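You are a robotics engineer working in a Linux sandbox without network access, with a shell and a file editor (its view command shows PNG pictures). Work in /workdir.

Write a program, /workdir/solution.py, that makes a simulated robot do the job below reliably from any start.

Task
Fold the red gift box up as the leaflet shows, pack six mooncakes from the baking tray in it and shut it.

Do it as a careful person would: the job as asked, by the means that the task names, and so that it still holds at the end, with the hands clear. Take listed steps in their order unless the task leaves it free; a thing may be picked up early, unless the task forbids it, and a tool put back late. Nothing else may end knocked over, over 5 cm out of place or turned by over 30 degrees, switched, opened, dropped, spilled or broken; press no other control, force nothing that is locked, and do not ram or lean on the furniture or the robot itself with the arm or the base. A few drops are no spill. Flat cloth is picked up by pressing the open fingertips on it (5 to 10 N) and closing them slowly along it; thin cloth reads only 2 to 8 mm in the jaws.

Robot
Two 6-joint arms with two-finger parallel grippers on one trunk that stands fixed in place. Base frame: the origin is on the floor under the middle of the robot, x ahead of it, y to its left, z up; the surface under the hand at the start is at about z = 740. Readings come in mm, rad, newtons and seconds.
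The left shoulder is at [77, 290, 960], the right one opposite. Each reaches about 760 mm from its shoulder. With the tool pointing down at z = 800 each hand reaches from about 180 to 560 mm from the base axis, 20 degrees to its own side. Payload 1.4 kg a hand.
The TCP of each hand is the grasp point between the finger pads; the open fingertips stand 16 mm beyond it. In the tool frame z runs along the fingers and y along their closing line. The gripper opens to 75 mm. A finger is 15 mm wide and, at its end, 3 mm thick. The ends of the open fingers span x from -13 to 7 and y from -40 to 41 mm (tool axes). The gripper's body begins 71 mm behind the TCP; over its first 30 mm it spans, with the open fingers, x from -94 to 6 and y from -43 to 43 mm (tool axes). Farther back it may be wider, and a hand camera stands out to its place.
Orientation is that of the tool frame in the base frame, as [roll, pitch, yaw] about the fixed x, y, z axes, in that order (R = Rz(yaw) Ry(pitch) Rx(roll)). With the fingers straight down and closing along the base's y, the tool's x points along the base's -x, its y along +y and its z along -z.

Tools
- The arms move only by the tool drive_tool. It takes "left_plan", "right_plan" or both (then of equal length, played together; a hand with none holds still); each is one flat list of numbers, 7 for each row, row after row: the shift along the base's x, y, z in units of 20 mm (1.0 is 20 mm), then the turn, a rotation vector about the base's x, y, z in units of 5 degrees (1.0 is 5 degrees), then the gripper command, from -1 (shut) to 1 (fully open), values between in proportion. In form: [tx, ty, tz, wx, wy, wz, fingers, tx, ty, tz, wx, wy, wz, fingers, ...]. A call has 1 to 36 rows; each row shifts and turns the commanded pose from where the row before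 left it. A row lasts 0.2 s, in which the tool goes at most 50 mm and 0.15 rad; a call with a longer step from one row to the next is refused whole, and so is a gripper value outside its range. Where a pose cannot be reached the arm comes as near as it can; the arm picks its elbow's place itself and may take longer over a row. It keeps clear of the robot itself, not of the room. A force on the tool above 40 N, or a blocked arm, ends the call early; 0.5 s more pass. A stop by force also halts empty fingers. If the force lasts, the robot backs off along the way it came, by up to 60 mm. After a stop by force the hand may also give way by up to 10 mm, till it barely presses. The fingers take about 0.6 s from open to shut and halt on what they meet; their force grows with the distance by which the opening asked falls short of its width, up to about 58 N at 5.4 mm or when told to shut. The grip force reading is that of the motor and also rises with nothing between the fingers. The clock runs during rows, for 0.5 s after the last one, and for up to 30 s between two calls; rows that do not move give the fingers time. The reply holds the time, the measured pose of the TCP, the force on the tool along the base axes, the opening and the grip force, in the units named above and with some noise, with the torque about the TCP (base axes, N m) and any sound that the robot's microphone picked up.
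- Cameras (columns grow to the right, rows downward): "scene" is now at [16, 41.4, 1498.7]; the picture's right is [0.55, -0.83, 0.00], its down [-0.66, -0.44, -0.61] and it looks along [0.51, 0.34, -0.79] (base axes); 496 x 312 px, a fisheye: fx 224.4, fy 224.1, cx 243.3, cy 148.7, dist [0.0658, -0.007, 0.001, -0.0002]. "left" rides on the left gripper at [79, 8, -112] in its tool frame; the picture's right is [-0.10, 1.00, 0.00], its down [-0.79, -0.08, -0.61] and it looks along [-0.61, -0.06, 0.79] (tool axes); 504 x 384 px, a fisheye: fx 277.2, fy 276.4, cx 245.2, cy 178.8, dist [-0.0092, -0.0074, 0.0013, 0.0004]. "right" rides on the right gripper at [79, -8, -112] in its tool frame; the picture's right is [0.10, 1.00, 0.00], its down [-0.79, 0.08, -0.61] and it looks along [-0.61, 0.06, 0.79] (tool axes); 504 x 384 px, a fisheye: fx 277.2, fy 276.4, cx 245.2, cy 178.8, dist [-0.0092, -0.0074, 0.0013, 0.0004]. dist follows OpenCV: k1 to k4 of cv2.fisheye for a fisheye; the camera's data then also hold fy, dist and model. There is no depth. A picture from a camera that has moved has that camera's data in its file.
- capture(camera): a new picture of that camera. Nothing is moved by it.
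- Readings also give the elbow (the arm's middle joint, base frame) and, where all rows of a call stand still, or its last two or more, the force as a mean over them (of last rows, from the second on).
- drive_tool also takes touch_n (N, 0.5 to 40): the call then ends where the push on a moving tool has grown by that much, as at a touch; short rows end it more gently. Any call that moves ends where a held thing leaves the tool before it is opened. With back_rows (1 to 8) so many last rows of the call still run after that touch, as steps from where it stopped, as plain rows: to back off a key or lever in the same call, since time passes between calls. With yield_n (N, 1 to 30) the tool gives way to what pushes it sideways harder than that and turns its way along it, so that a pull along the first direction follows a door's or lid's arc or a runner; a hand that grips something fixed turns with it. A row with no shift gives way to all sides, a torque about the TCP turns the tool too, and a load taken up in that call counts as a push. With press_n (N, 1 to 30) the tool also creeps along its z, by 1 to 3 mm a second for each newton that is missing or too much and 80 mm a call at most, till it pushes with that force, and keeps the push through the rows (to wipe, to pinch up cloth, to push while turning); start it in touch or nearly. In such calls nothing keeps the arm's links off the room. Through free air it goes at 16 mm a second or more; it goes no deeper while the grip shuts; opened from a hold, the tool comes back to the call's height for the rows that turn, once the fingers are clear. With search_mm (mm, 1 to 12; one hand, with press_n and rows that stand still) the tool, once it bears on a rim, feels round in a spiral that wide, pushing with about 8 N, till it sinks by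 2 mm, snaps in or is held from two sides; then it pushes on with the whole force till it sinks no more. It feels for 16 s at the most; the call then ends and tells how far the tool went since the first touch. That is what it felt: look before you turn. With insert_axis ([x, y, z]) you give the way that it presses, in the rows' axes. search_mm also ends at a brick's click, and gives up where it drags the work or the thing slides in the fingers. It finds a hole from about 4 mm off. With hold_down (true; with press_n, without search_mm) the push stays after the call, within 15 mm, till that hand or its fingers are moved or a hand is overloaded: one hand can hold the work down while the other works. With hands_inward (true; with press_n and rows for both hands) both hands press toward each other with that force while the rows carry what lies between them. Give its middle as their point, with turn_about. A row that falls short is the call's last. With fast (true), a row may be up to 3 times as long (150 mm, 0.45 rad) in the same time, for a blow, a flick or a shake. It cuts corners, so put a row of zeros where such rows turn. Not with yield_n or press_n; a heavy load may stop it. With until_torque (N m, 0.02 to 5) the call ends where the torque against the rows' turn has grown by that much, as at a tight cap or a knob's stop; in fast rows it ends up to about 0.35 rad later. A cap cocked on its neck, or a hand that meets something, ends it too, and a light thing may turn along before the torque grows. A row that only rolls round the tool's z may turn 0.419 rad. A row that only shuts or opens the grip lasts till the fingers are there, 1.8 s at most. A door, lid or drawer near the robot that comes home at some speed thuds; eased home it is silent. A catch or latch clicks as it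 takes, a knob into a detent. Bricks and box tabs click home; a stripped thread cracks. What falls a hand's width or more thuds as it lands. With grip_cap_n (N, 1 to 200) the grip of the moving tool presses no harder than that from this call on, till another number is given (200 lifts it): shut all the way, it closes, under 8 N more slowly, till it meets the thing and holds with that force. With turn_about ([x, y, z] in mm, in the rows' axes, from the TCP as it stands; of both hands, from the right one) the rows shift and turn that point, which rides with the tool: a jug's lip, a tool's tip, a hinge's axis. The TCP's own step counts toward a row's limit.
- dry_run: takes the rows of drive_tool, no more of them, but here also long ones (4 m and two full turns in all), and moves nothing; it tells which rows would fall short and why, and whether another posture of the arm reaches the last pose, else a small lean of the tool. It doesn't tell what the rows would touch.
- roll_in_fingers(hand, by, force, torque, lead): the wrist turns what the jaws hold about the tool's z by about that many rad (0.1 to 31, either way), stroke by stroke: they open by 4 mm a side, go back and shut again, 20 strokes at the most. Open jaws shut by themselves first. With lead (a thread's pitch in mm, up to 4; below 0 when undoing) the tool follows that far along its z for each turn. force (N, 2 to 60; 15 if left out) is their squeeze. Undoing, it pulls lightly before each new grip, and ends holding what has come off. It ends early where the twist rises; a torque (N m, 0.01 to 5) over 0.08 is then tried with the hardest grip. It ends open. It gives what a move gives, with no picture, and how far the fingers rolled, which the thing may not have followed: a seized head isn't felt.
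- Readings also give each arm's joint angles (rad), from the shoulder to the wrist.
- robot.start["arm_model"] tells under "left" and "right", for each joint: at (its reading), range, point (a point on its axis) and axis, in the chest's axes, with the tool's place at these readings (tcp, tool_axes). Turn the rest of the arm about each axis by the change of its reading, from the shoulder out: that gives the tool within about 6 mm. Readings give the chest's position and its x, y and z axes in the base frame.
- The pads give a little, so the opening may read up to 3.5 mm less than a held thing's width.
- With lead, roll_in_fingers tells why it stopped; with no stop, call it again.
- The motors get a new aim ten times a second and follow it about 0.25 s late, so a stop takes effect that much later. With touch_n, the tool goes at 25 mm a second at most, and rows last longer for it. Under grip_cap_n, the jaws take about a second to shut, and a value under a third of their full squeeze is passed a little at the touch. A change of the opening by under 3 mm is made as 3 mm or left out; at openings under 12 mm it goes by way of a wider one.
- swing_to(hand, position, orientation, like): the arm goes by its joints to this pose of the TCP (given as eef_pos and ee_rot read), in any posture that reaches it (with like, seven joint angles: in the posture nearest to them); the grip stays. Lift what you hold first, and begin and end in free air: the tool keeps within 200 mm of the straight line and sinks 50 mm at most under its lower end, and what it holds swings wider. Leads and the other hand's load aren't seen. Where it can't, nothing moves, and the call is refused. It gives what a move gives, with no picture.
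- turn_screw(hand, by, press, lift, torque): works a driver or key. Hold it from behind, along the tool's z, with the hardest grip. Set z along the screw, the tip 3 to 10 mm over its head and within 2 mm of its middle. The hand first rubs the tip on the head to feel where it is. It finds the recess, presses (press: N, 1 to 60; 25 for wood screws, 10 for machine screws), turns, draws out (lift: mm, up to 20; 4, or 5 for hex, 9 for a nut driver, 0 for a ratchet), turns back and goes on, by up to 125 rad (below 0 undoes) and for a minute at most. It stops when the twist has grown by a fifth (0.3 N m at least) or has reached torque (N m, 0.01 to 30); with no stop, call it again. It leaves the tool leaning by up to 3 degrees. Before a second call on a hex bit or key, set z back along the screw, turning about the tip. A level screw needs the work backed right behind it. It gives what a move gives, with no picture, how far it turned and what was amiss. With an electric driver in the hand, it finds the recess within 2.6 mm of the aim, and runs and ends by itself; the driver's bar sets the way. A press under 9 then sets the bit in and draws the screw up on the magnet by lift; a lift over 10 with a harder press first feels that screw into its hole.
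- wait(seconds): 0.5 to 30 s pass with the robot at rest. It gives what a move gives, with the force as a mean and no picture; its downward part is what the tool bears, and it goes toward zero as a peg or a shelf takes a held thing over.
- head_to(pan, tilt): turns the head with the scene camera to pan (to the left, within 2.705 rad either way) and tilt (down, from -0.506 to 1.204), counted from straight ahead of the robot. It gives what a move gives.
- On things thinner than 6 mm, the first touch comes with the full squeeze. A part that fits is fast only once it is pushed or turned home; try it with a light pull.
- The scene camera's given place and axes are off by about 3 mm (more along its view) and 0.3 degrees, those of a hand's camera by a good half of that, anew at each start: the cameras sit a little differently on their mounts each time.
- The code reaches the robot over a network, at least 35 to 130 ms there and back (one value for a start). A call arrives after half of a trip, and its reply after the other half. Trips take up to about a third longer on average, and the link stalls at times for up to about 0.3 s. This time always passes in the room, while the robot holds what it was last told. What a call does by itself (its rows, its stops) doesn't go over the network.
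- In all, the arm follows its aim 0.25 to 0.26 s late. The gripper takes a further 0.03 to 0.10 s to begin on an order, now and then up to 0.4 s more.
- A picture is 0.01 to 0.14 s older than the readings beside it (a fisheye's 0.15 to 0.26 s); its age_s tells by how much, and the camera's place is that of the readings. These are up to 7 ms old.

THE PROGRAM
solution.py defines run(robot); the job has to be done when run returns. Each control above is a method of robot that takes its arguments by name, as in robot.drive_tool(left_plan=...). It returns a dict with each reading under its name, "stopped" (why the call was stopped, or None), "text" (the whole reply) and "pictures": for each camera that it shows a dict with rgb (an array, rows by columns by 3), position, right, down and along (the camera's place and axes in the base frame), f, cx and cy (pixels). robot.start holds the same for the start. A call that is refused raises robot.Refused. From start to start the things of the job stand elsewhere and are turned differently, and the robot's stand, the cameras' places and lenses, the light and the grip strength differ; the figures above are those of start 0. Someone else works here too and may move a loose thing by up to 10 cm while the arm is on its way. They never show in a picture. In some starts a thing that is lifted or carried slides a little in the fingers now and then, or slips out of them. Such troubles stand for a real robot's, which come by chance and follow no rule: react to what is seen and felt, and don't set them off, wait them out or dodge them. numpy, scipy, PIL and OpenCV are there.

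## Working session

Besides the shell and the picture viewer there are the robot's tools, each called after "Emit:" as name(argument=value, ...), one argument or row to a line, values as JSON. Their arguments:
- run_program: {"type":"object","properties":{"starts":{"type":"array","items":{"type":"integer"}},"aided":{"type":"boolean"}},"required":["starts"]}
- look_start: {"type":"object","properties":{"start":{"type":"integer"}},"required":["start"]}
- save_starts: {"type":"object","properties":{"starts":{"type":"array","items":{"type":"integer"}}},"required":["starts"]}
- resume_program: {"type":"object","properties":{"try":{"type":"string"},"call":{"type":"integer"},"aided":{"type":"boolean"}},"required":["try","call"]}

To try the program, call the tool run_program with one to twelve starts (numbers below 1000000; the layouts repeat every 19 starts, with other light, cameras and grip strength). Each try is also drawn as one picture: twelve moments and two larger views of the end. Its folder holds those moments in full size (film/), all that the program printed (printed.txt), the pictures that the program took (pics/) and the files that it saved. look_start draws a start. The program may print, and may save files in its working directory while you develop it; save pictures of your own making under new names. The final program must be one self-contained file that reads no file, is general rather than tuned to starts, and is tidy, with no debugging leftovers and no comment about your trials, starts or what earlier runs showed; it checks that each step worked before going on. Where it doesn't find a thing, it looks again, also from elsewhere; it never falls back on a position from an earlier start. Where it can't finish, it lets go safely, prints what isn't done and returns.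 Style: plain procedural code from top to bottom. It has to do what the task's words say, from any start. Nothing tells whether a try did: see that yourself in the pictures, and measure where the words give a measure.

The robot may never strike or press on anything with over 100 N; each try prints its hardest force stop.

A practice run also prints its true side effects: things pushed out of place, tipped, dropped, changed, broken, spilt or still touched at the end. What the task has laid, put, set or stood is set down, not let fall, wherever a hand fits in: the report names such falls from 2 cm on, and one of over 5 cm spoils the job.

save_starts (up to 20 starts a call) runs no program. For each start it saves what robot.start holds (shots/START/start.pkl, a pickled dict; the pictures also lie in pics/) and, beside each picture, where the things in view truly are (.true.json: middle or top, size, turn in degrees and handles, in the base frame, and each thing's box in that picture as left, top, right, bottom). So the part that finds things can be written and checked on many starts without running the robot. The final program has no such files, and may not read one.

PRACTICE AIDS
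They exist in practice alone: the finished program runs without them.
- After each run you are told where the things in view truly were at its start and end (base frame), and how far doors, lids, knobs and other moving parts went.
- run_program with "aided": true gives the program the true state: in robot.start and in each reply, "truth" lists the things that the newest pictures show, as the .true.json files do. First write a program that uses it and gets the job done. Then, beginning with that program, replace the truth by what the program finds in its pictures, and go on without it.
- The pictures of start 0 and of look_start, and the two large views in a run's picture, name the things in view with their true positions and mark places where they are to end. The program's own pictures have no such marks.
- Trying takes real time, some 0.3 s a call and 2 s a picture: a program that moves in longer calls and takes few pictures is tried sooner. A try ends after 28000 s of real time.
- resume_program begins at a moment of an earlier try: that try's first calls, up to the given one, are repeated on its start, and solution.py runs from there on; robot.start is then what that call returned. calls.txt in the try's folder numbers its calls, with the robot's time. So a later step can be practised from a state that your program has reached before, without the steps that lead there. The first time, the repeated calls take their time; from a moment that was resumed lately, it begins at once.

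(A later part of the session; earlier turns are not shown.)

```bash
cd /workdir/src; cat p3_move.py p4_vision.py
```

```text
# ---------------------------------------------------------------- moving

LAG = np.array([0.22, 0.72, 0.55, 0.6, 0.58, 0.45])      # degrees that friction holds each joint back
GIVE = np.array([0.72, 0.72, 0.72, 5.7, 5.7, 5.7])      # degrees that each joint yields per N m


def step_to(tool, gap=None, push=(0, 0, 0), speed=110, angles=None, then=None, cost=0, guessed=False, held=0):
    """A waypoint: true tool pose, opening, force to press with there (N), speed on the way (mm/s), the creases that
    have changed by then, a function of the hand to call on arrival, how ill the pose suits its purpose, and whether
    the force is only a guess at what it takes to get there."""
    return SimpleNamespace(tool=tool, gap=gap, push=np.array(push, float), speed=speed, angles=angles or {}, then=then,
                           cost=cost, guessed=guessed, width=max(gap or 0, held))


def joints_to_reach(hand, tool):
    """The joint readings at which the tool truly has this pose."""
    arm, hidden = S.arm[hand], S.mean[ARMS[hand]]
    q = joints_for(arm, tool)
    for _ in range(2):
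        read = chain(arm, q)[0]
        q = joints_for(arm, nudged(tool, difference(read, true_tool(arm, q, read, S.sense[hand], hidden))))
    return q


def aim_for(hand, q, sense, push):
    """The pose to command so that the soft arm comes to rest at q, pressing with this force."""
    arm = S.arm[hand]
    tool, points, axes = chain(arm, q)
    torque = np.cross(axes, carry(tool, TIP * Z) - points) @ push / 1000
    return within_range(arm, q + LAG * sense + (1 + FLEX) * GIVE * torque)


def within_range(arm, q):
    return chain(arm, np.clip(q, np.maximum(arm.range[:, 0] + 1.2, (-180, -180, 17, -180, -180, -180)), arm.range[:, 1] - 1.2))[0]


def rows_through(hand, waypoints, counts):
    """Commanded poses and openings, one for each row, along the waypoints."""
    last = S.goal[hand] or step_to(tool_pose(hand))
    q, sense, gap, rows = read_joints(hand), S.sense[hand].copy(), S.gap[hand], []
    for point, count in zip(waypoints, counts):
        step, gap_end = difference(point.tool, last.tool), gap if point.gap is None else point.gap
        for t in np.arange(1, count + 1) / count:
            before, q = q, joints_to_reach(hand, nudged(last.tool, t * step))
            sense = np.clip(sense + (q - before) / 0.15, -1, 1)
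            rows.append((aim_for(hand, q, sense, last.push + t * (point.push - last.push)), gap + t * (gap_end - gap)))
        last, gap = point, gap_end
    return rows


def send(rows, **options):
    """Play rows of commanded poses and openings, given for one hand or both."""
    steps = {}
    for hand, sequence in rows.items():
        poses = [S.aim[hand]] + [aim for aim, _ in sequence]
        steps[hand] = [difference(b, a) for a, b in zip(poses, poses[1:])]
    plans = {hand: [] for hand in rows}
    for i in range(len(next(iter(rows.values())))):
        pieces = int(max(max(np.linalg.norm(s[i][:3]) / 48, np.linalg.norm(s[i][3:]) / 8.3) for s in steps.values())) + 1
        for hand in rows:
            opening = np.clip(rows[hand][i][1] / 37.5 - 1, -1, 1)
            plans[hand] += [[*(steps[hand][i][:3] / 20 / pieces), *(steps[hand][i][3:] / 5 / pieces), opening]] * pieces
    for first in range(0, len(next(iter(plans.values()))), 36):
        act("drive_tool", **{h + "_plan": np.ravel(p[first:first + 36]).tolist() for h, p in plans.items()}, **options)
        reply = S.now
        if reply["stopped"] or "out of reach" in reply["text"]:
            for hand in HANDS if reply["stopped"] else rows:
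                S.aim[hand], S.goal[hand] = read_pose(hand), None
                S.gap[hand] = S.gap[hand] if reply[hand + "_grip_force"] > 2 else reply[hand + "_finger_gap"]
            trace("drive", reply, rows)  #D
            return False
    for hand, sequence in rows.items():
        S.aim[hand], S.gap[hand] = sequence[-1]
    trace("drive", reply, rows)  #D
    return True


def move(paths, **options):
    """Take one hand or both through their waypoints, in step with each other."""
    counts = []
    for i in range(len(next(iter(paths.values())))):
        need = 1
        for hand, path in paths.items():
            last = path[i - 1] if i else S.goal[hand] or step_to(tool_pose(hand))
            step = difference(path[i].tool, last.tool)
            gap = next((p.gap for p in path[:i][::-1] if p.gap is not None), S.gap[hand])
            squeeze = 0 if path[i].gap is None else abs(path[i].gap - gap)
            far = max(np.linalg.norm(step[:3]), 3.2 * np.linalg.norm(step[3:]), squeeze, 2 * np.linalg.norm(path[i].push - last.push))
            need = max(need, int(np.ceil(far / (0.2 * path[i].speed))))
        counts.append(need)
    rows = {hand: rows_through(hand, path, counts) for hand, path in paths.items()}
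    for hand, path in paths.items():
        S.goal[hand] = path[-1]
    return send(rows, **options)


def allowed(hand, path):
    """Ask the robot whether it would play a path, with the other arm where it is."""
    aims = [S.aim[hand]] + [aim for aim, _ in rows_through(hand, path, [1] * len(path))][:36]
    rows = [[*(difference(b, a) / (20, 20, 20, 5, 5, 5)), -1] for a, b in zip(aims, aims[1:])]
    text = ask("dry_run", **{hand + "_plan": np.ravel(rows).tolist()})["text"]
    if "fall short" in text: log('DRY', text[:200])  #D
    return "fall short" not in text


def go(hand, *waypoints, **options):
    return move({hand: list(waypoints)}, **options)


def push_on(hand, point):
    """Go to a waypoint with nothing in the fingers.  Card that slips off them ends a call; then both hands take up
    their push again."""
    goals = {each: [S.goal[each]] for each in HANDS if S.goal[each]}
    arrived = go(hand, point)
    for _ in range(3):
        if not arrived and "left the tool" in (S.now["stopped"] or ""):
            arrived = move({**goals, hand: [point]})
    return arrived


def tip_error(hand, point):
    return carry(tool_pose(hand), TIP * Z) - carry(point.tool, TIP * Z)


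def got_there(hand):
    """Whether the hand has reached its waypoint, rather than landed on something."""
    return bool(np.linalg.norm(tip_error(hand, S.goal[hand])) < 11)


def settle(hand, tolerance=1.0, tries=4):
    """In free air: creep joint by joint until the tool is where it was sent."""
    arm, goal = S.arm[hand], S.goal[hand]
    for _ in range(tries):
        if np.linalg.norm(tip_error(hand, goal)) < tolerance:
            return
        q = read_joints(hand)
        aimed = joints_for(arm, S.aim[hand])
        error = joints_to_reach(hand, goal.tool) - q
        lead = aimed - q
        against = np.maximum(0.7 * LAG - lead * np.sign(error), 0)
        ahead = aimed + np.where(np.abs(error) > 0.06, error + against * np.sign(error), 0)
        send({hand: [(within_range(arm, ahead), S.gap[hand])] * 2})

# ---------------------------------------------------------------- seeing

def project(view, points):
    """Pixels of base-frame points in a fisheye picture."""
    q = (np.asarray(points, float) - view.pose[:3, 3]) @ view.pose[:3, :3]
    r = np.hypot(q[..., 0], q[..., 1]) + 1e-9
    a = np.arctan2(r, q[..., 2])
    d = a * np.polyval([*view.dist[::-1], 1], np.minimum(a, 1.6) ** 2) / r
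    return view.centre + view.focal * q[..., :2] * d[..., None]


def rays(view, pixels):
    p = (np.asarray(pixels, float) - view.centre) / view.focal
    d = np.linalg.norm(p, axis=-1) + 1e-9
    a = d
    for _ in range(8):
        a = d / np.polyval([*view.dist[::-1], 1], a ** 2)
    return np.concatenate([p * (np.sin(a) / d)[..., None], np.cos(a)[..., None]], -1) @ view.pose[:3, :3].T


def on_level(view, pixels, z):
    r = rays(view, pixels)
    return view.pose[:3, 3] + r * ((z - view.pose[2, 3]) / np.minimum(r[..., 2], -1e-3))[..., None]


def camera_pose(view, mean):
    """Where the camera truly stood, under these values of the belief."""
    if view.name == "scene":
        return view.given @ nudged(np.eye(4), mean[HEAD])
    hidden = mean[ARMS[view.name]]
    tool = true_tool(S.arm[view.name], view.q, view.read, view.sense, hidden)
    return tool @ inverse(view.read) @ view.given @ nudged(np.eye(4), hidden[SEAT])


def fill_hull(mask, view, corners):
    """Mark in a mask what a convex body covers."""
    t = np.linspace(0, 1, 5)[:, None, None, None]
    points = (corners[:, None] * t + corners[None] * (1 - t)).reshape(-1, 3)
    points = points[unit(points - view.pose[:3, 3]) @ view.pose[:3, 2] > 0.1]
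    if len(points) > 3:
        cv2.fillConvexPoly(mask, cv2.convexHull(project(view, points).round().astype(np.int32)), 1)


def robot_mask(view):
    """The pixels that the robot itself may cover, and the lens's black corners."""
    mask = np.zeros(view.rgb.shape[:2], np.uint8)
    for hand in HANDS:
        tool, parts = tool_pose(hand), gripper_parts(S.now[hand + "_finger_gap"])
        for part in parts[:-1] if hand == view.name else parts:
            fill_hull(mask, view, carry(tool, part))
        if hand != view.name:
            links = arm_spheres(hand, tool[None], 0)[0, len(HAND_RADII):]
            for a, b in zip(links, links[1:]):
                fill_hull(mask, view, np.vstack([a + 34 * CUBE, b + 34 * CUBE]))
    if view.name == "scene":
        for y in range(-350, 400, 100):
            fill_hull(mask, view, CUBE * (90, 50, 14) + (89, y, 848))
    black = (cv2.blur(view.rgb.max(2), (3, 3)) < 10).astype(np.uint8)
    return cv2.dilate(mask | black, np.ones((5, 5) if view.name == "scene" else (9, 9), np.uint8)) > 0


def take_picture(name):
    """A picture with its camera's pose and the robot's mask."""
    reply = ask("capture", camera=name)
    shot = reply["pictures"][name]
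    axes = Rotation.from_matrix(np.transpose([shot["right"], shot["down"], shot["along"]])).as_matrix()
    view = SimpleNamespace(name=name, rgb=np.asarray(shot["rgb"]), given=pose(axes, shot["position"]), dist=shot["dist"],
                           focal=np.array([shot["f"], shot["fy"]]), centre=np.array([shot["cx"], shot["cy"]]))
    if name != "scene":
        view.q, view.read, view.sense = read_joints(name), read_pose(name), S.sense[name].copy()
    view.pose = camera_pose(view, S.mean)
    view.hidden = robot_mask(view)
    trace("picture", reply, view)  #D
    return with_colours(view)


def with_colours(view):
    """Add maps of the red card and of its cut edges, which show as thin tan lines."""
    view.smooth = gaussian_filter(view.rgb.astype(np.float32), (0.6, 0.6, 0))
    r, g, b = np.moveaxis(view.smooth, 2, 0)
    view.red = (r - g > 0.38 * r) & (r - g > 12) & (g - b < 0.5 * (r - g))
    view.warm = r - b > 0.25 * r + 2
    tan = np.clip(gaussian_filter(60 + 500 * (g - b) / (r + 20), 0.8), 0, 255)
    near_card = cv2.dilate(view.red.view(np.uint8), np.ones((9, 9), np.uint8))
    view.lines = (tan - cv2.medianBlur(tan.astype(np.uint8), 19)) * near_card
    view.near_line = cv2.dilate(view.lines, np.ones((7, 7), np.uint8)) > LINE
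    return view


def edge_samples():
    """Points round each panel of the flat blank: panel, place, outward direction, and whether the card is cut there."""
    samples, outlines = [], [panel.outline.astype(np.float32) for panel in PANELS.values()]
    for index, outline in enumerate(outlines):
        for a, b in zip(outline, np.roll(outline, -1, 0)):
            length, along = np.linalg.norm(b - a), unit(b - a)
            for s in np.linspace(3, length - 3, int(length / 5)) if length > 8 else ():
                place, out = a + s * along, along[::-1] * (-1, 1)
                samples.append((index, *place, *out, all(cv2.pointPolygonTest(each, tuple(place + out), False) < 0 for each in outlines)))
    samples = np.array(samples)
    return samples[:, 0].astype(int), samples[:, 1:3], samples[:, 3:5], samples[:, 5] > 0


EDGE_PANEL, EDGE_PLACE, EDGE_OUT, EDGE_CUT = edge_samples()
PANEL_LOW, PANEL_HIGH = (np.array([pick(panel.outline, 0) for panel in PANELS.values()]) for pick in (np.min, np.max))
LINE = 11      # the contrast from which a tan line counts


def placed_panels(box, angles):
    """The pose of each panel in the base frame, as one array."""
    return box_pose(box) @ np.array(list(panel_poses(dict(zip(CREASES, angles))).values()))


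def box_silhouette(view, panels):
    """The box as it would look: for each pixel (at twice the resolution) whether card covers it."""
    mask = np.zeros(np.multiply(view.rgb.shape[:2], 2), np.uint8)
    t = np.linspace(0, 1, 8, endpoint=False)[None, :, None]
    for place, panel in zip(panels, PANELS.values()):
        rim = (panel.outline[:, None] * (1 - t) + np.roll(panel.outline, -1, 0)[:, None] * t).reshape(-1, 2)
        for z in (0, CARD / 2, CARD):
            pixels = project(view, carry(place, np.c_[rim, np.full(len(rim), z)]))
            cv2.fillPoly(mask, [np.round(32 * pixels + 8).astype(np.int32)], 1, shift=4)
    return mask


def at_pixels(image, pixels, order=0, outside=0):
    return map_coordinates(image, [pixels[..., 1], pixels[..., 0]], order=order, cval=outside)


def on_panels(places, local):
    """Points given each in its own panel's frame, in the base frame."""
    return np.einsum("nij,nj->ni", places[:, :3, :3], local) + places[:, :3, 3]


def in_sight(view, panels, points):
    """Whether no panel stands between the camera and each point."""
    eye, ends = (np.einsum("kji,...kj->...ki", panels[:, :3, :3], p[..., None, :] - panels[:, :3, 3]) for p in (view.pose[:3, 3], points))
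    way = unit(eye - ends)
    far = (CARD / 2 - ends[..., 2]) / (way[..., 2] + 1e-9)
    crossing = ends[..., :2] + far[..., None] * way[..., :2]
    return ~((far > 4) & (crossing > PANEL_LOW - 1).all(-1) & (crossing < PANEL_HIGH + 1).all(-1)).any(1)


def edge_points(view, panels, card=None):
    """The edge samples that show in this view, as the box's outline or as a tan line: panel, place in it, pixel,
    outward normal, and whether it is a line."""
    places, card = panels[EDGE_PANEL], box_silhouette(view, panels) if card is None else card

    def point(flat, z):
        return on_panels(places, np.c_[flat, np.broadcast_to(z, len(flat))])
    middle, outward = point(EDGE_PLACE, CARD / 2), point(EDGE_PLACE + EDGE_OUT, CARD / 2)
    centre, along = (project(view, p) for p in (middle, point(EDGE_PLACE + EDGE_OUT[:, ::-1] * (1, -1), CARD / 2)))
    normal = unit((along - centre)[:, ::-1] * (1, -1))
    normal *= np.sign(((project(view, outward) - centre) * normal).sum(1))[:, None]
    half_width = ((project(view, point(EDGE_PLACE, CARD)) - centre) * normal).sum(1)
    line = EDGE_CUT & (np.abs(half_width) > 0.9) & (((outward - middle) * (view.pose[:3, 3] - middle)).sum(1) > 0)
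    z = np.where(line, CARD / 2, np.where(half_width > 0, CARD, 0))
    pixels = project(view, point(EDGE_PLACE, z))
    clear, outline = np.linalg.norm(along - centre, axis=1) > 0.08, True
    for s, covered in ((-1.5, 1), (1.5, 0), (3.5, 0)):
        outline &= at_pixels(card, 2 * (pixels + s * normal) + 0.5, outside=2) == covered
        clear &= at_pixels(view.hidden.view(np.uint8), pixels + s * normal, outside=1) == 0
< truncated lines 306-325 >
...the nearest place within reach where red card ends: offset, and whether found."""
    s = np.arange(-np.ceil(reach.max()) - 3, np.ceil(reach.max()) + 3.1, 0.5)
    line = pixels[:, None] + s[None, :, None] * normals[:, None]
    r, g, b = (at_pixels(view.smooth[..., i], line, 1, np.nan) for i in range(3))
    red, hidden = r - g, at_pixels(view.hidden.view(np.uint8), line, outside=1) > 0
    share = red / (r + 8)
    ends = (share[:, :-10] > 0.36) & (g - b < 0.5 * red)[:, :-10] & (red[:, 10:] < 0.45 * red[:, :-10]) & (share[:, 10:] < 0.27)
    ends &= ~hidden[:, 10:] & ~hidden[:, :-10] & (np.abs(s[5:-5]) <= reach[:, None])
    score = np.where(ends, np.nan_to_num(red[:, 4:-6] - red[:, 6:-4]) / (1 + (s[5:-5] / reach[:, None]) ** 2), 0)
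    best = score.argmax(1)
    window = red[np.arange(len(best))[:, None], best[:, None] + np.arange(11)]
    inside = (window - window[:, -1:]) / (window[:, :1] - window[:, -1:] + 1e-6)
    offset = s[best] - 0.25 + 0.5 * np.clip(inside, -0.2, 1.2).sum(1)
    return np.nan_to_num(offset), (score.max(1) > 0) & np.isfinite(offset)


def fit_box(view):
    """Fit camera pose, box pose and creases to the box's outline in a picture, starting from the belief."""
    view.pose = start = camera_pose(view, S.mean)
    link = np.zeros((26, 110))
    link[6:, :20] = np.eye(20)
    for i in np.arange(110)[HEAD if view.name == "scene" else ARMS[view.name]]:
        link[:6, i] = difference(camera_pose(view, S.mean + 0.1 * np.eye(110)[i]), start) / 0.1
    prior = link @ S.cov @ link.T + 1e-6 * np.eye(26)
    firm, spread, y = np.linalg.inv(prior), prior, np.zeros(26)

    def place(y):
        view.pose = nudged(start, y[:6])
        return placed_panels(S.mean[BOX] + y[6:12], S.mean[BENDS] + y[12:])
    for shrink in (1, 0.7, 0.5, 0.35, 0.2, 0.1, 0, 0):
        panel, local, pixels, normals, line = edge_points(view, place(y))
        if len(panel) < 12:
            view.pose = start
            return None
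        jac = np.empty((len(panel), 26))
        for i in range(26):
            moved = project(view, on_panels(place(y + 0.05 * np.eye(26)[i])[panel], local))
            jac[:, i] = ((moved - pixels) * normals).sum(1) / 0.05
        unsure = np.sqrt(np.einsum("ni,ij,nj->n", jac, spread + shrink ** 2 * prior, jac))
        reach = np.clip(2.5 * unsure, 2.5, 40)
        offset, found = np.where(line, find_lines(view, pixels, normals, reach), find_edges(view, pixels, normals, reach))
        step = np.zeros(26)
        for scale in (1, 0.5, 0.25, 0.15):
            weight = found / (1 + ((offset - jac @ step) / np.maximum(scale * reach, 0.5)) ** 2) ** 2
            information = (jac.T * weight) @ jac
            spread = np.linalg.inv(firm + information)
            step = spread @ (jac.T @ (weight * offset) - firm @ y)
        y = y + step
    place(y)
    agree = (found > 0) & (np.abs(offset - jac @ step) < 1.2 + 0.6 * line)
    return SimpleNamespace(y=y, gain=S.cov @ link.T @ firm, shrink=prior - spread, agree=agree, panel=panel,
                           pixels=pixels, line=line, surprise=y @ firm @ y)


def accept(fit):
    S.mean = S.mean + fit.gain @ fit.y
    S.cov = S.cov - fit.gain @ fit.shrink @ fit.gain.T
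    S.cov = (S.cov + S.cov.T) / 2


def finger_rims(gap):
    """Points on the outline of both fingers as their own camera sees it (tool frame), and the way along it."""
    rims = []
    for s in (1, -1):
        corners = np.array([(6, 22, -50), (6, 7, -13), (6, 1.7, TIP), (6, 0, TIP), (-6, 0, TIP), (-28, 0, -13)])
        corners = (corners + (0, gap / 2, 0)) * (1, s, 1)
        for i, count in ((0, 6), (1, 12), (4, 12)):
            a, b = corners[i], corners[i + 1]
            rims += [(a + t * (b - a), s * unit(b - a)) for t in np.linspace(0.15, 0.85, count)]
    return np.array(rims)[:, 0], np.array(rims)[:, 1]


def fit_fingers(view):
    """Learn how the camera sits on its hand from the fingers' outline against the red card."""
    index = np.arange(110)[ARMS[view.name]][SEAT]
    points, along = finger_rims(S.now[view.name + "_finger_gap"])
    prior, y, mount = S.cov[np.ix_(index, index)], np.zeros(6), inverse(view.read) @ view.given

    def pixels(y, points):
        lens = SimpleNamespace(**{**vars(view), "pose": mount @ nudged(np.eye(4), S.mean[index] + y)})
        return project(lens, points)
    bare = SimpleNamespace(smooth=view.smooth, hidden=np.zeros_like(view.hidden))
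    for reach in (9, 5, 2.5):
        here = pixels(y, points)
        inward = unit((pixels(y, points + along) - here)[:, ::-1] * (1, -1))
        offset, found = find_edges(bare, here, inward, np.full(len(here), reach))
        jac = np.transpose([((pixels(y + 0.05 * e, points) - here) * inward).sum(1) / 0.05 for e in np.eye(6)])
        weight = found / (1 + (2 * offset / reach) ** 2) ** 2
        spread = np.linalg.inv(np.linalg.inv(prior) + (jac.T * weight) @ jac)
        y = y + spread @ (jac.T @ (weight * offset) - np.linalg.solve(prior, y))
    if found.sum() > 15:
        accept(SimpleNamespace(y=y, gain=S.cov[:, index] @ np.linalg.inv(prior), shrink=prior - spread))


def search_box(view):
    """Roughly where on the table the box is, with its creases as believed, by the red area it covers."""
    small = view.red[::2, ::2].astype(np.float32) - 0.5
    small[view.hidden[::2, ::2]] = 0
    points = []
    for place, panel in zip(panel_poses(bends()).values(), PANELS.values()):
        low, high = panel.outline.min(0), panel.outline.max(0)
        grid = np.mgrid[low[0] + 4:high[0]:16, low[1] + 4:high[1]:16].reshape(2, -1).T
        grid = grid[[cv2.pointPolygonTest(panel.outline.astype(np.float32), tuple(p), False) > 0 for p in grid]]
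        points.append(carry(place, np.c_[grid, np.zeros(len(grid))]))
    points = np.vstack(points)
    best = (-np.inf, None)
    places = np.mgrid[150:640:12, -150:480:12].reshape(2, -1).T
    for yaw in range(-60, 110, 5):
        cloud = points @ turn(Z, yaw).T + TABLE * Z
        score = at_pixels(small, project(view, cloud[None] + np.c_[places, 0 * places[:, 0]][:, None]) / 2).sum(1)
        best = max(best, (score.max(), (*places[score.argmax()], yaw)))
    return dict(zip(("x", "y", "yaw"), best[1]))


def misfit(view, shape):
    """How much tells against the box having this pose and these creases, in square mm: card where there is none,
    red where no card is, and tan lines that are missing."""
    panels = placed_panels(shape[BOX], shape[BENDS])
    card = box_silhouette(view, panels)
    *_, pixels, _, line = edge_points(view, panels, card)
    card = cv2.blur(25 * card, (5, 5))[::2, ::2]
    wrong = np.count_nonzero(np.where(card == 25, ~view.warm, (card == 0) & view.red) & ~view.hidden)
    lines = np.where(at_pixels(view.near_line.view(np.uint8), pixels[line]), -1, 1).sum()
    return wrong * (np.linalg.norm(view.given[:3, 3] - view.subject) / view.focal[0]) ** 2 + 25 * lines


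def suppose(view, belief, changes):
    """What becomes of a belief with these guesses put in and the box fitted anew, and how well it suits the picture."""
    S.mean, S.cov = belief.mean.copy(), belief.cov.copy()
    expect(changes, 8)
    fit = fit_box(view)
    if fit:
        accept(fit)
    view.pose = camera_pose(view, S.mean)
    return SimpleNamespace(mean=S.mean, cov=S.cov, misfit=misfit(view, S.mean), agreement=fit.agree.mean() if fit else 0, fit=fit)


def sightings(fit, panels):
    """For the edge samples of these panels, whether each was found where the fit has it."""
    return fit.agree[np.isin(fit.panel, [list(PANELS).index(name) for name in panels])]


def other_angles(view, fit):
    """For panels whose edges are not where they are believed, the two best changes of a single crease."""
    astray = [name for name in CREASES if 3 * np.count_nonzero(~sightings(fit, [name])) > max(len(sightings(fit, [name])), 8)]
    now, options = bends(), []
    for name in {*astray, *(PANELS[name].parent for name in astray)} - {"floor"}:
        angles = np.arange(-20 if "ear" in name else 0, 121, 5)
        options.append(min((misfit(view, shape_with({name: angle})) + 2 * abs(angle - now[name]), name, angle) for angle in angles))
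    return [{name: angle} for _, name, angle in sorted(options) if abs(angle - now[name]) > 2][:2]


def to_be_seen(changes):
    """Note for changed creases how many of their edge samples must yet be seen."""
    S.unseen.update({name: 8 for name in CREASES if name in changes and PANELS[name].parent not in changes})


def recognise(view, guesses=()):
    """Find the box in a picture and learn from it, though it may have been moved or have sprung open.  The guesses are
    other states that it may be in.  Returns the share of its edges that was found."""
    S.view, view.subject, prior = view, S.mean[:3], SimpleNamespace(mean=S.mean, cov=S.cov)
    best, changes = suppose(view, prior, {}), {}
    for _ in range(5):
        if not best.fit or best.agreement > 0.985:
            break
        S.mean, view.pose = best.mean, camera_pose(view, best.mean)
        options = [guess for guess in guesses if guess and not guess.keys() & changes.keys()]
        options += [search_box(view)] if view.name == "scene" and best.agreement < 0.8 and "x" not in changes else []
        options += other_angles(view, best.fit) if best.agreement > 0.45 else []
        trials = [(suppose(view, prior, {**changes, **option}), option) for option in options]
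        trial, option = min(trials, key=lambda pair: pair[0].misfit, default=(best, {}))
        if option: log('   alt', round(best.misfit), round(best.agreement, 2), '->', round(trial.misfit), round(trial.agreement, 2), {k: round(v) for k, v in option.items()})  #D
        if trial.misfit > best.misfit - 150:
            break
        best, changes = trial, {**changes, **option}
    S.mean, S.cov = prior.mean, prior.cov
    if best.agreement > 0.65:
        S.mean, S.cov = best.mean, best.cov
        to_be_seen(changes)
        for name in S.unseen:
            found = sightings(best.fit, with_children(name))
            S.unseen[name] -= (2 * found.sum() - len(found)) / (4 if view.name == "scene" else 1)
        S.unseen = {name: min(count, 8) for name, count in S.unseen.items() if count > 0}
    view.pose = camera_pose(view, S.mean)
    trace("seen", best.fit, view)  #D
    return best.agreement if best.fit else 0.8


def look(name, *guesses):
    view = take_picture(name)
    if name != "scene" and S.now[name + "_finger_gap"] > 70:
        fit_fingers(view)
    return recognise(view, guesses)


CAKE_WIDTH, CAKE_HEIGHT = 49.0, 25.0
AROUND = np.array([turn(Z, a)[0] for a in range(0, 360, 15)])


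def cake_scores(view, orange, feet):
    """How well the orange pixels show the outline of a cake that stands on each of these points."""
    ring = feet[:, None] + 24 * AROUND
    far = ((ring - view.pose[:3, 3]) * AROUND).sum(-1) > 0
    inner, outer, top = (at_pixels(orange, project(view, feet[:, None] + radius * AROUND + height * Z), 1, np.nan)
                         for radius, height in ((19, CAKE_HEIGHT * far[..., None]), (28, CAKE_HEIGHT * far[..., None]), (12, CAKE_HEIGHT)))
    edge = inner * (1 - outer)
    seen = np.isfinite(edge).sum(1)
    return np.where(seen > 14, np.nansum(edge, 1) / (seen + 1) * np.nan_to_num(top, nan=0.8).mean(1) ** 2, 0)


def find_cakes(view):
    """The points on which mooncakes stand."""
    r, g, b = np.moveaxis(view.smooth, 2, 0)
    hue = (g - b) / (r - b + 1e-3)
    warm = (r - b > 0.4 * r + 4) & (hue > 0.24)
    yellow = cv2.blur((warm & (hue > 0.63)).astype(np.float32), (7, 7)) > 0.5
    orange = np.where(view.hidden, np.nan, warm).astype(np.float32)
    feet = np.mgrid[130:800:5, -450:550:5, TABLE + 3.5:TABLE + 4].reshape(3, -1).T
    feet = feet[at_pixels(orange * ~yellow, project(view, feet + CAKE_HEIGHT * Z)) == 1]
    scores, cakes = cake_scores(view, orange, feet), []
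    while len(feet) and scores.max() > 0.4:
        near = feet[scores.argmax()] + np.mgrid[-7:8, -7:8, 0:1].reshape(3, -1).T
        weights = cake_scores(view, orange, near)
        cakes.append(np.average(near, 0, np.maximum(weights - 0.85 * weights.max(), 0)))
        scores[np.linalg.norm(feet - cakes[-1], axis=1) < 42] = 0
    return cakes


def leaflet_place(across, up):
    """A point of the leaflet, which leans back on its foot, in the frame of that foot."""
    return np.array([across, 0.45 * up - 96, 0.89 * up])


DRAWINGS = [(w, h) for w in (-150, -50, 50, 150) for h in (142, 230)] + [(-102, 48), (102, 48)]
INKED = [leaflet_place(w + a, h + b) for w, h in DRAWINGS for a, b in ((-20, -6), (20, 6), (0, 14), (0, -14))]
PLAIN = ([leaflet_place(w, h) for w in range(-200, 201, 50) for h in (98, 186, 280)]
         + [leaflet_place(w, h) for w in range(-200, 201, 100) for h in (120, 165, 210, 255)]
         + [leaflet_place(w, h) for w in (-185, -20, 20, 185) for h in (25, 65)])


def find_leaflet(views):
    """The pose of the leaflet's foot, found by its ten red drawings, or None."""
    inks = []
    for view in views:
        red = (view.smooth[..., 0] - view.smooth[..., 1]) / (view.smooth[..., 0] + 8)
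        box = cv2.dilate(box_silhouette(view, placed_panels(S.mean[BOX], S.mean[BENDS]))[::2, ::2], np.ones((15, 15), np.uint8))
        inks.append(np.where(view.hidden | (box > 0), np.nan, np.clip((red - np.median(red) - 0.08) / 0.1, 0, 1)))

    def best_of(places, yaw):
        score = 0
        for view, ink in zip(views, inks):
            inked, plain = (at_pixels(ink, project(view, points @ turn(Z, yaw).T + places[:, None]), outside=np.nan) for points in (INKED, PLAIN))
            score = score + np.nansum(2 * inked - 1, 1) - np.nansum(plain, 1)
        return score.max(), yaw, tuple(places[score.argmax()])
    anywhere, around = np.mgrid[100:900:14, 300:900:14, TABLE:TABLE + 1].reshape(3, -1).T, np.mgrid[-15:16:3, -15:16:3, 0:1].reshape(3, -1).T
    rough = sorted(best_of(anywhere, yaw) for yaw in range(-120, -15, 6))[-4:]
    score, yaw, place = max(best_of(place + around, yaw + more) for _, yaw, place in rough for more in (-3, -1, 1, 3))
    log('leaflet', round(score, 2), np.array(place[:2]), yaw)  #D
    return pose(turn(Z, yaw), place) if score > 10 else None


def note_leaflet(foot):
    board = foot @ pose(turn(X, -27), leaflet_place(0, 150)) @ pose(place=10 * Y)
    S.things["leaflet"], S.things["leaflet's foot"] = block(board, (440, 40, 320)), block(foot, (440, 210, 8))


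def note_tray(cakes):
    """The tray lies under the two rows of cakes."""
    middle = np.mean(cakes, 0)
    along = np.linalg.svd(np.subtract(cakes, middle))[2][0]
    S.things["tray"] = block(pose(np.column_stack([along, np.cross(Z, along), Z]), middle + 2.5 * Z), (270, 190, 12))


def note_cakes(cakes):
    S.things = {name: thing for name, thing in S.things.items() if name not in S.cakes}
    S.cakes = dict(cakes)
    S.things.update({name: cake_block(foot, CAKE_WIDTH) for name, foot in S.cakes.items()})
```

```bash
cd /workdir/src; cat p5_plan.py
```

```text
# ---------------------------------------------------------------- planning

def hand_spheres():
    """The shut gripper as spheres in the tool frame: centre, radius, and the finger (1, -1, 0) each belongs to."""
    spheres = []
    for z, count in ((15, 2), (9, 2), (2, 3), (-5, 3), (-13, 3), (-23, 4), (-35, 4), (-50, 4)):
        r = np.interp(z, (-50, -13, 15), (11, 3.5, 1))
        for x in np.linspace(np.interp(z, (-50, -13, 15), (-62, -28, -6)) + r, 6 - r, count):
            spheres += [(x, s * r, z, r, s) for s in (1, -1)]
    spheres += [(x, y, -78, 17, 0) for x in (-79, -56, -32, -9) for y in (-28, 0, 28)]
    spheres += [(x, y, z, 5, 0) for x in (-90, 2) for y in (-39, 39) for z in (-67, -90)]
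    spheres += [(-44, 0, -125, 38, 0), (81, 0, -117, 28, 0), (45, 0, -122, 14, 0), (15, 0, -127, 12, 0)]
    spheres = np.array(spheres, float)
    return spheres[:, :3], spheres[:, 3], spheres[:, 4]


HAND_CENTRES, HAND_RADII, FINGER = hand_spheres()
RADII = np.r_[HAND_RADII, 38, 37, 35, 42, [47.0] * 12]
FINGER_ENDS = 34
ROOM_WANTED, ROOM_NEEDED = 14.0, 2.0


def block(place, size, cylinder=False):
    """An obstacle: the inverse of its middle's pose, half its size, and whether it is round."""
    return inverse(place), np.array(size) / 2, cylinder


def cake_block(foot, width):
    return block(pose(place=foot + CAKE_HEIGHT / 2 * Z), (width, width, CAKE_HEIGHT), True)


BODY = [block(pose(place=(29, 0, 850)), (300, 900, 24)), block(pose(place=(0, 0, 1000)), (200, 160, 1400))]
PANEL_BLOCKS = [(pose(place=(*(p.outline.min(0) + p.outline.max(0)) / 2, CARD / 2)), (*np.ptp(p.outline, axis=0), CARD))
                for p in PANELS.values()]


def box_blocks(angles):
    """The panels and the packed cakes as obstacles, with these changes to the box as it is believed."""
    key = (*np.round(shape_with(angles), 1), *S.packed)
    if key not in S.blocks:
        places = placed_panels(key[BOX], key[BENDS])
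        S.blocks[key] = [block(place @ middle, size) for place, (middle, size) in zip(places, PANEL_BLOCKS)]
        S.blocks[key] += [cake_block(carry(places[0], (*spot, CARD)), CAKE_WIDTH - 4) for spot in S.packed]
    return S.blocks[key]


def arm_spheres(hand, tools, gaps):
    """For each tool pose, the centres of the spheres that make up gripper and arm; the upper arm's come last."""
    arm = S.arm[hand]
    q = np.radians(joints_for(arm, tools))[:, :, None]
    local = HAND_CENTRES + np.multiply.outer(np.broadcast_to(gaps, len(tools)), FINGER / 2)[..., None] * Y
    gripper = local @ tools[:, :3, :3].transpose(0, 2, 1) + tools[:, None, :3, 3]
    out = np.cos(q[:, 0]) * X - arm.side * np.sin(q[:, 0]) * Y
    pitch = q[:, 1:4].sum(1)
    wrist = tools[:, :3, 3] - HAND * tools[:, :3, 2] - HAND_SIDE * tools[:, :3, 0]
    cuff = wrist - WRIST * (np.sin(pitch) * out + np.cos(pitch) * Z)
    shoulder = arm.base + SHOULDER * out
    elbow = shoulder + UPPER_ARM * (np.sin(q[:, 1]) * out + np.cos(q[:, 1]) * Z)
    crank = elbow + CRANK * (np.sin(q[:, 1] + q[:, 2]) * Z - np.cos(q[:, 1] + q[:, 2]) * out)
    outward = np.sin(pitch) * Z - np.cos(pitch) * out
    motor = [wrist + 69 * outward, 0.3 * wrist + 0.7 * cuff + 37 * outward]
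    links = [motor, np.linspace(wrist, cuff, 3)[:2], np.linspace(cuff, crank, 6), np.linspace(elbow, shoulder, 6)]
    return np.concatenate([gripper, np.concatenate(links).transpose(1, 0, 2)], 1)


def distances(centres, blocks, radii=RADII):
    """From each sphere, by default those of an arm, to each obstacle."""
    places, halves, cylinders = (np.array(a) for a in zip(*blocks))
    local = (centres @ places[:, :3, :3].reshape(-1, 3).T).reshape(*centres.shape[:-1], len(blocks), 3) + places[:, :3, 3]
    local[..., cylinders, :2] = np.linalg.norm(local[..., cylinders, :2], axis=-1, keepdims=True) * (1, 0)
    return np.linalg.norm(np.maximum(np.abs(local) - halves, 0), axis=-1) - radii[:, None]


def apart(first, second, radii=(RADII, RADII)):
    """The least distance between two sets of spheres, for each pose."""
    square = (first ** 2).sum(-1)[..., None] + (second ** 2).sum(-1)[..., None, :] - 2 * first @ np.swapaxes(second, -1, -2)
    return (np.sqrt(np.maximum(square, 0)) - radii[0][:, None] - radii[1]).min((-2, -1))


def room_from_robot(centres):
    """How far an arm stays from the robot's body, and its gripper from its own upper arm."""
    count = len(HAND_RADII)
    return np.minimum(distances(centres, BODY)[:, :-3].min((1, 2)), apart(centres[:, :count], centres[:, -6:], (HAND_RADII, RADII[-6:])))


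def room_from_things(centres, angles, touched):
    """How far an arm stays from the table and all on it.  The fingers' ends are free to touch the named things."""
    names = ["table", *PANELS, *["packed cake"] * len(S.packed), *S.things]
    blocks = [block(pose(place=(0, 0, TABLE - 500)), (4000, 4000, 1000)), *box_blocks(angles), *S.things.values()]
    gaps = distances(centres, blocks)
    near = [name in touched for name in names]
    gaps[..., :FINGER_ENDS, near] = np.inf
    gaps[..., :np.count_nonzero(FINGER), near] += 8
    return gaps.min((1, 2))


def rim_points(panels):
    return on_panels(panels[EDGE_PANEL], np.c_[EDGE_PLACE, np.zeros(len(EDGE_PLACE))])


def cramped(changes):
    """A penalty for the box, with these changes, touching the things round it or leaving the table."""
    shape = shape_with(changes)
    places = placed_panels(shape[BOX], shape[BENDS])
    if any(cv2.pointPolygonTest(S.table, tuple(corner[:2]), False) < 0 for corner in carry(places[0], CUBE * (60, 75, 0))):
        return np.inf
    points = rim_points(places)
    things = [thing for name, thing in S.things.items() if name not in S.cakes or not in_box(S.cakes[name])]
    return np.maximum(1 - distances(points, BODY + things, np.zeros(1)).min(1) / 10, 0).sum()


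def in_box(foot):
    return np.all(np.abs(carry(inverse(box_pose()), foot)[:2]) < (70, 95))


def note_table():
    """All that is known of the table is that it reaches wherever things lie at the start."""
    points = [rim_points(placed_panels(S.mean[BOX], S.mean[BENDS]))]
    points += [carry(inverse(place), 0.9 * half * CUBE) for place, half, _ in S.things.values()]
    S.table = cv2.convexHull(np.vstack(points)[:, :2].astype(np.float32))


def arm_now(hand):
    """An arm's spheres where it is, and where it is told to be."""
    return [arm_spheres(hand, tool[None], S.now[hand + "_finger_gap"]) for tool in (tool_pose(hand), S.aim[hand])]


def review(hand, path, touched):
    """Rate a path: its penalty for tight spots, and the arm's spheres along it, as they are and as they are aimed."""
    arm = S.arm[hand]
    q = joints_for(arm, np.array([p.tool for p in path]))
    spare = slack(arm, q).min()
    if spare < 5 or np.abs(np.diff(q, axis=0)).max() > 60:
        return None
    room, real = np.inf, []
    for last, point in zip(path[:1] + path, path):
        step = difference(point.tool, last.tool)
        shares = np.linspace(1, 0, int(np.linalg.norm(step * (1, 1, 1, 2, 2, 2)) / 16) + 1, endpoint=False)
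        real.append(arm_spheres(hand, np.array([nudged(last.tool, t * step) for t in shares]), point.width))
        room = min(room, room_from_things(real[-1][:None if point.angles == last.angles else 1], point.angles, touched).min())
        if room < ROOM_NEEDED:
            return None
    real = np.concatenate(real)
    aims = np.array([aim_for(hand, joints, 0, p.push) for joints, p in zip(q, path)])
    aimed = arm_spheres(hand, aims, [p.width for p in path])
    spare = min(spare, slack(arm, joints_for(arm, aims)).min() + 3.5)
    room = min(room, room_from_robot(real).min() - 5, room_from_robot(aimed).min() - 8)
    if spare < 5 or room < ROOM_NEEDED:
        return None
    return SimpleNamespace(penalty=1.5 * max(ROOM_WANTED - room, 0) + max(14 - spare, 0), spheres=(real, aimed), path=path)


def crowding(first, second):
    """The penalty for two arms coming close, each given as it is and as it is aimed."""
    room = min(apart(a, b).min() for a, b in zip(first, second))
    return np.inf if room < 8 else max(25 - room, 0)


def other(hand):
    return HANDS[1 - HANDS.index(hand)]


def choose(choices, touched, holds=None):
    """The best of the choices (cost, function that gives a path), for either hand.  With holds, choices of the same
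    kind for the other hand, also the best hold that leaves room for it.  Returns cost, hand, stroke and hold.
    After setbacks, other choices than the best get their chance."""
    S.blocks, best, held = {}, (np.inf, None, None, None), {}
    holds = holds and sorted(holds, key=lambda choice: choice[0])
    resting = {hand: [arm_spheres(hand, RESTS[hand][None], 75)] * 2 for hand in HANDS}
    chance = np.random.default_rng(S.setbacks)
    choices = [(cost + chance.uniform(0, 8 * max(S.setbacks - 1, 0)), stroke) for cost, stroke in choices]
    for cost, stroke in sorted(choices, key=lambda choice: choice[0]):
        if cost >= best[0] - 4:
            break
        path = stroke()
        for hand in HANDS:
            work = review(hand, path, touched)
            if work and not holds:
                best = min(best, (cost + work.penalty + crowding(work.spheres, resting[other(hand)]), hand, stroke, None), key=lambda b: b[0])
            for i, (hold_cost, hold) in enumerate(holds if work and holds else ()):
                total = cost + work.penalty + hold_cost
                if total >= best[0] - 2:
                    break
                if (hand, i) not in held:
                    held[hand, i] = review(other(hand), hold(), HELD)
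                if held[hand, i] and total + held[hand, i].penalty < best[0]:
                    pressing = [spheres[-1:] for spheres in held[hand, i].spheres]
                    total += held[hand, i].penalty + crowding(work.spheres, pressing)
                    if total < best[0] and all(room_from_things(pressing[0], p.angles, HELD) > 4 for p in path):
                        best = (total, hand, stroke, hold)
    return best


LEANS = [(0, 0)] + [(lean, way) for lean in (10, 20, 30, 40, 50) for way in np.arange(0, 360, 600 / lean)]
ROTATIONS = np.array([turn(turn(Z, way)[0], lean) @ turn(Z, spin) @ DOWN for lean, way in LEANS for spin in range(0, 360, 20)])
TURNS = np.degrees(np.arccos(np.clip((np.einsum("aij,bij->ab", ROTATIONS, ROTATIONS) - 1) / 2, -1, 1)))
JOINT_WEIGHTS = np.array([1, 1, 1, 0.5, 0.5, 0.4])


def fitting(hand, point, touched):
    """Of a waypoint's many orientations, those that a hand can take: their index, own cost, cost of tightness,
    the gripper's middle and the weighted joint angles."""
    q = joints_for(S.arm[hand], point.tool)
    spare, own = slack(S.arm[hand], q), point.cost + (1 + point.tool[:, 2, 2]) * 25
    index = np.flatnonzero((spare > 7) & (own < 45))
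    centres = arm_spheres(hand, point.tool[index], point.width)
    room = np.minimum(room_from_things(centres, point.angles, touched), room_from_robot(centres) - 12)
    tight = np.maximum(ROOM_WANTED - room, 0) ** 2 / 2 + np.maximum(16 - spare[index], 0) ** 2 / 3
    facts = index, own[index], tight, centres[:, :len(HAND_RADII)].mean(1), q[index] * JOINT_WEIGHTS
    return [fact[room > ROOM_NEEDED + 1] for fact in facts]


def steered(stroke, touched):
    """Choices for a stroke that may take another orientation at each waypoint: for either hand the cheapest sequence
    of orientations, found by dynamic programming, and such as keep the hand more to its own side."""
    points, choices = stroke(repeat(ROTATIONS)), []
    for hand in HANDS:
        side, stages = S.arm[hand].side * Y, [fitting(hand, point, touched) for point in points]
        for aside in (0 * X, side, side + X, side - X) if all(len(stage[0]) for stage in stages) else ():
            total, trail, last, joints = np.zeros(len(stages[0][0])), [], stages[0][0], stages[0][4]
            for index, own, tight, middle, q in stages:
                ways = total[:, None] + np.where(TURNS[np.ix_(last, index)] < 27, (cdist(joints, q) / 5) ** 2, np.inf)
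                total, last, joints = ways.min(0) + own + tight - 0.5 * middle @ aside, index, q
                trail.append(ways.argmin(0))
            pick, rots, cost = total.argmin(), [], 0
            for (index, own, *_), back in zip(stages[::-1], trail[::-1]):
                rots, cost, pick = [ROTATIONS[index[pick]]] + rots, cost + own[pick] / len(stages), back[pick]
            if np.isfinite(total.min()):
                choices.append((cost, partial(stroke, rots)))
    return choices


def route(hand, tool, gap):
    """Waypoints through free air from where the hand is to a pose: straight by the joints, or by a detour."""
    arm, neighbour = S.arm[hand], arm_now(other(hand))
    start, end = joints_for(arm, tool_pose(hand)), joints_for(arm, tool)

    def room(q):
        centres = arm_spheres(hand, np.array([chain(arm, joints)[0] for joints in q]), max(gap, S.gap[hand]))
        return np.min([room_from_things(centres, {}, ()), room_from_robot(centres), *(apart(centres, n) - 5 for n in neighbour)])
    needed = min(25, room([start, end]) - 3)
    chance = np.random.default_rng(0)
    for spread in np.linspace(0, 40, 300):
        vias = np.linspace(start, end, 4) + spread * np.outer((0, 1, 1, 0), chance.normal(size=6) - 0.6 * np.eye(6)[1])
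        q = np.vstack([np.linspace(a, b, int(np.abs((b - a) * JOINT_WEIGHTS).max() / 3) + 2)[1:] for a, b in zip(vias, vias[1:])])
        if slack(arm, q).min() > min(3, slack(arm, start) - 1) and room(q) > needed:
            return [step_to(chain(arm, joints)[0], gap, speed=220) for joints in q[::-1][::3][::-1]]
    raise Interrupted(f"the {hand} hand finds no free way")


def travel(hand, tool, gap):
    if not go(hand, *route(hand, tool, gap), step_to(tool, gap), grip_cap_n=200):
        raise Interrupted(f"the {hand} hand was stopped on its way")


def press_to(hand, point, fix):
    """Go to a waypoint whose force is only a guess.  The force and the aim are corrected, in fix, until the fingertip
    neither lags nor strays.  Tells whether it has come near."""
    way = unit(point.push)
    for _ in range(3):
        if not push_on(hand, step_to(shifted(point.tool, fix.offset), point.gap, fix.gain * point.push, point.speed, point.angles)):
            return False
        pushing, idle = (carry(aim_for(hand, read_joints(hand), 0, share * fix.gain * point.push), TIP * Z) for share in (1, 0))
        error = tip_error(hand, point)
        ahead, astray = error @ way, error - (error @ way) * way
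        fix.gain = np.clip(fix.gain * np.clip(1 - 0.8 * ahead / max((pushing - idle) @ way, 6), 0.7, 1.35), 0.4, 1.8)
        fix.offset = np.clip(fix.offset - (fix.offset @ way) * way - 0.6 * astray, -9, 9)
        if ahead > -4.5 and np.linalg.norm(astray) < 7:
            break
    return ahead > -20


def follow(hand, path):
    """Run along a path and do what its waypoints ask for on arrival.  Where that tells more of the box's place, the
    rest of the path goes with it.  Tells whether all of it was done."""
    fix, batch, planned = SimpleNamespace(gain=0.85, offset=np.zeros(3)), [], inverse(box_pose())
    for point, after in zip(path, path[1:] + [None]):
        point = SimpleNamespace(**{**vars(point), "tool": box_pose() @ planned @ point.tool})
        batch.append(point)
        if S.stepwise and not (point.then or point.guessed) and len(path) > 5: point.then = lambda hand: True  #D
        if point.then or point.guessed or not after or after.guessed:
            arrived = press_to(hand, point, fix) if point.guessed else push_on(hand, point) if len(batch) == 1 else go(hand, *batch)
            if not arrived or (point.then and point.then(hand) is False):
                return False
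            batch = []
    return True
```

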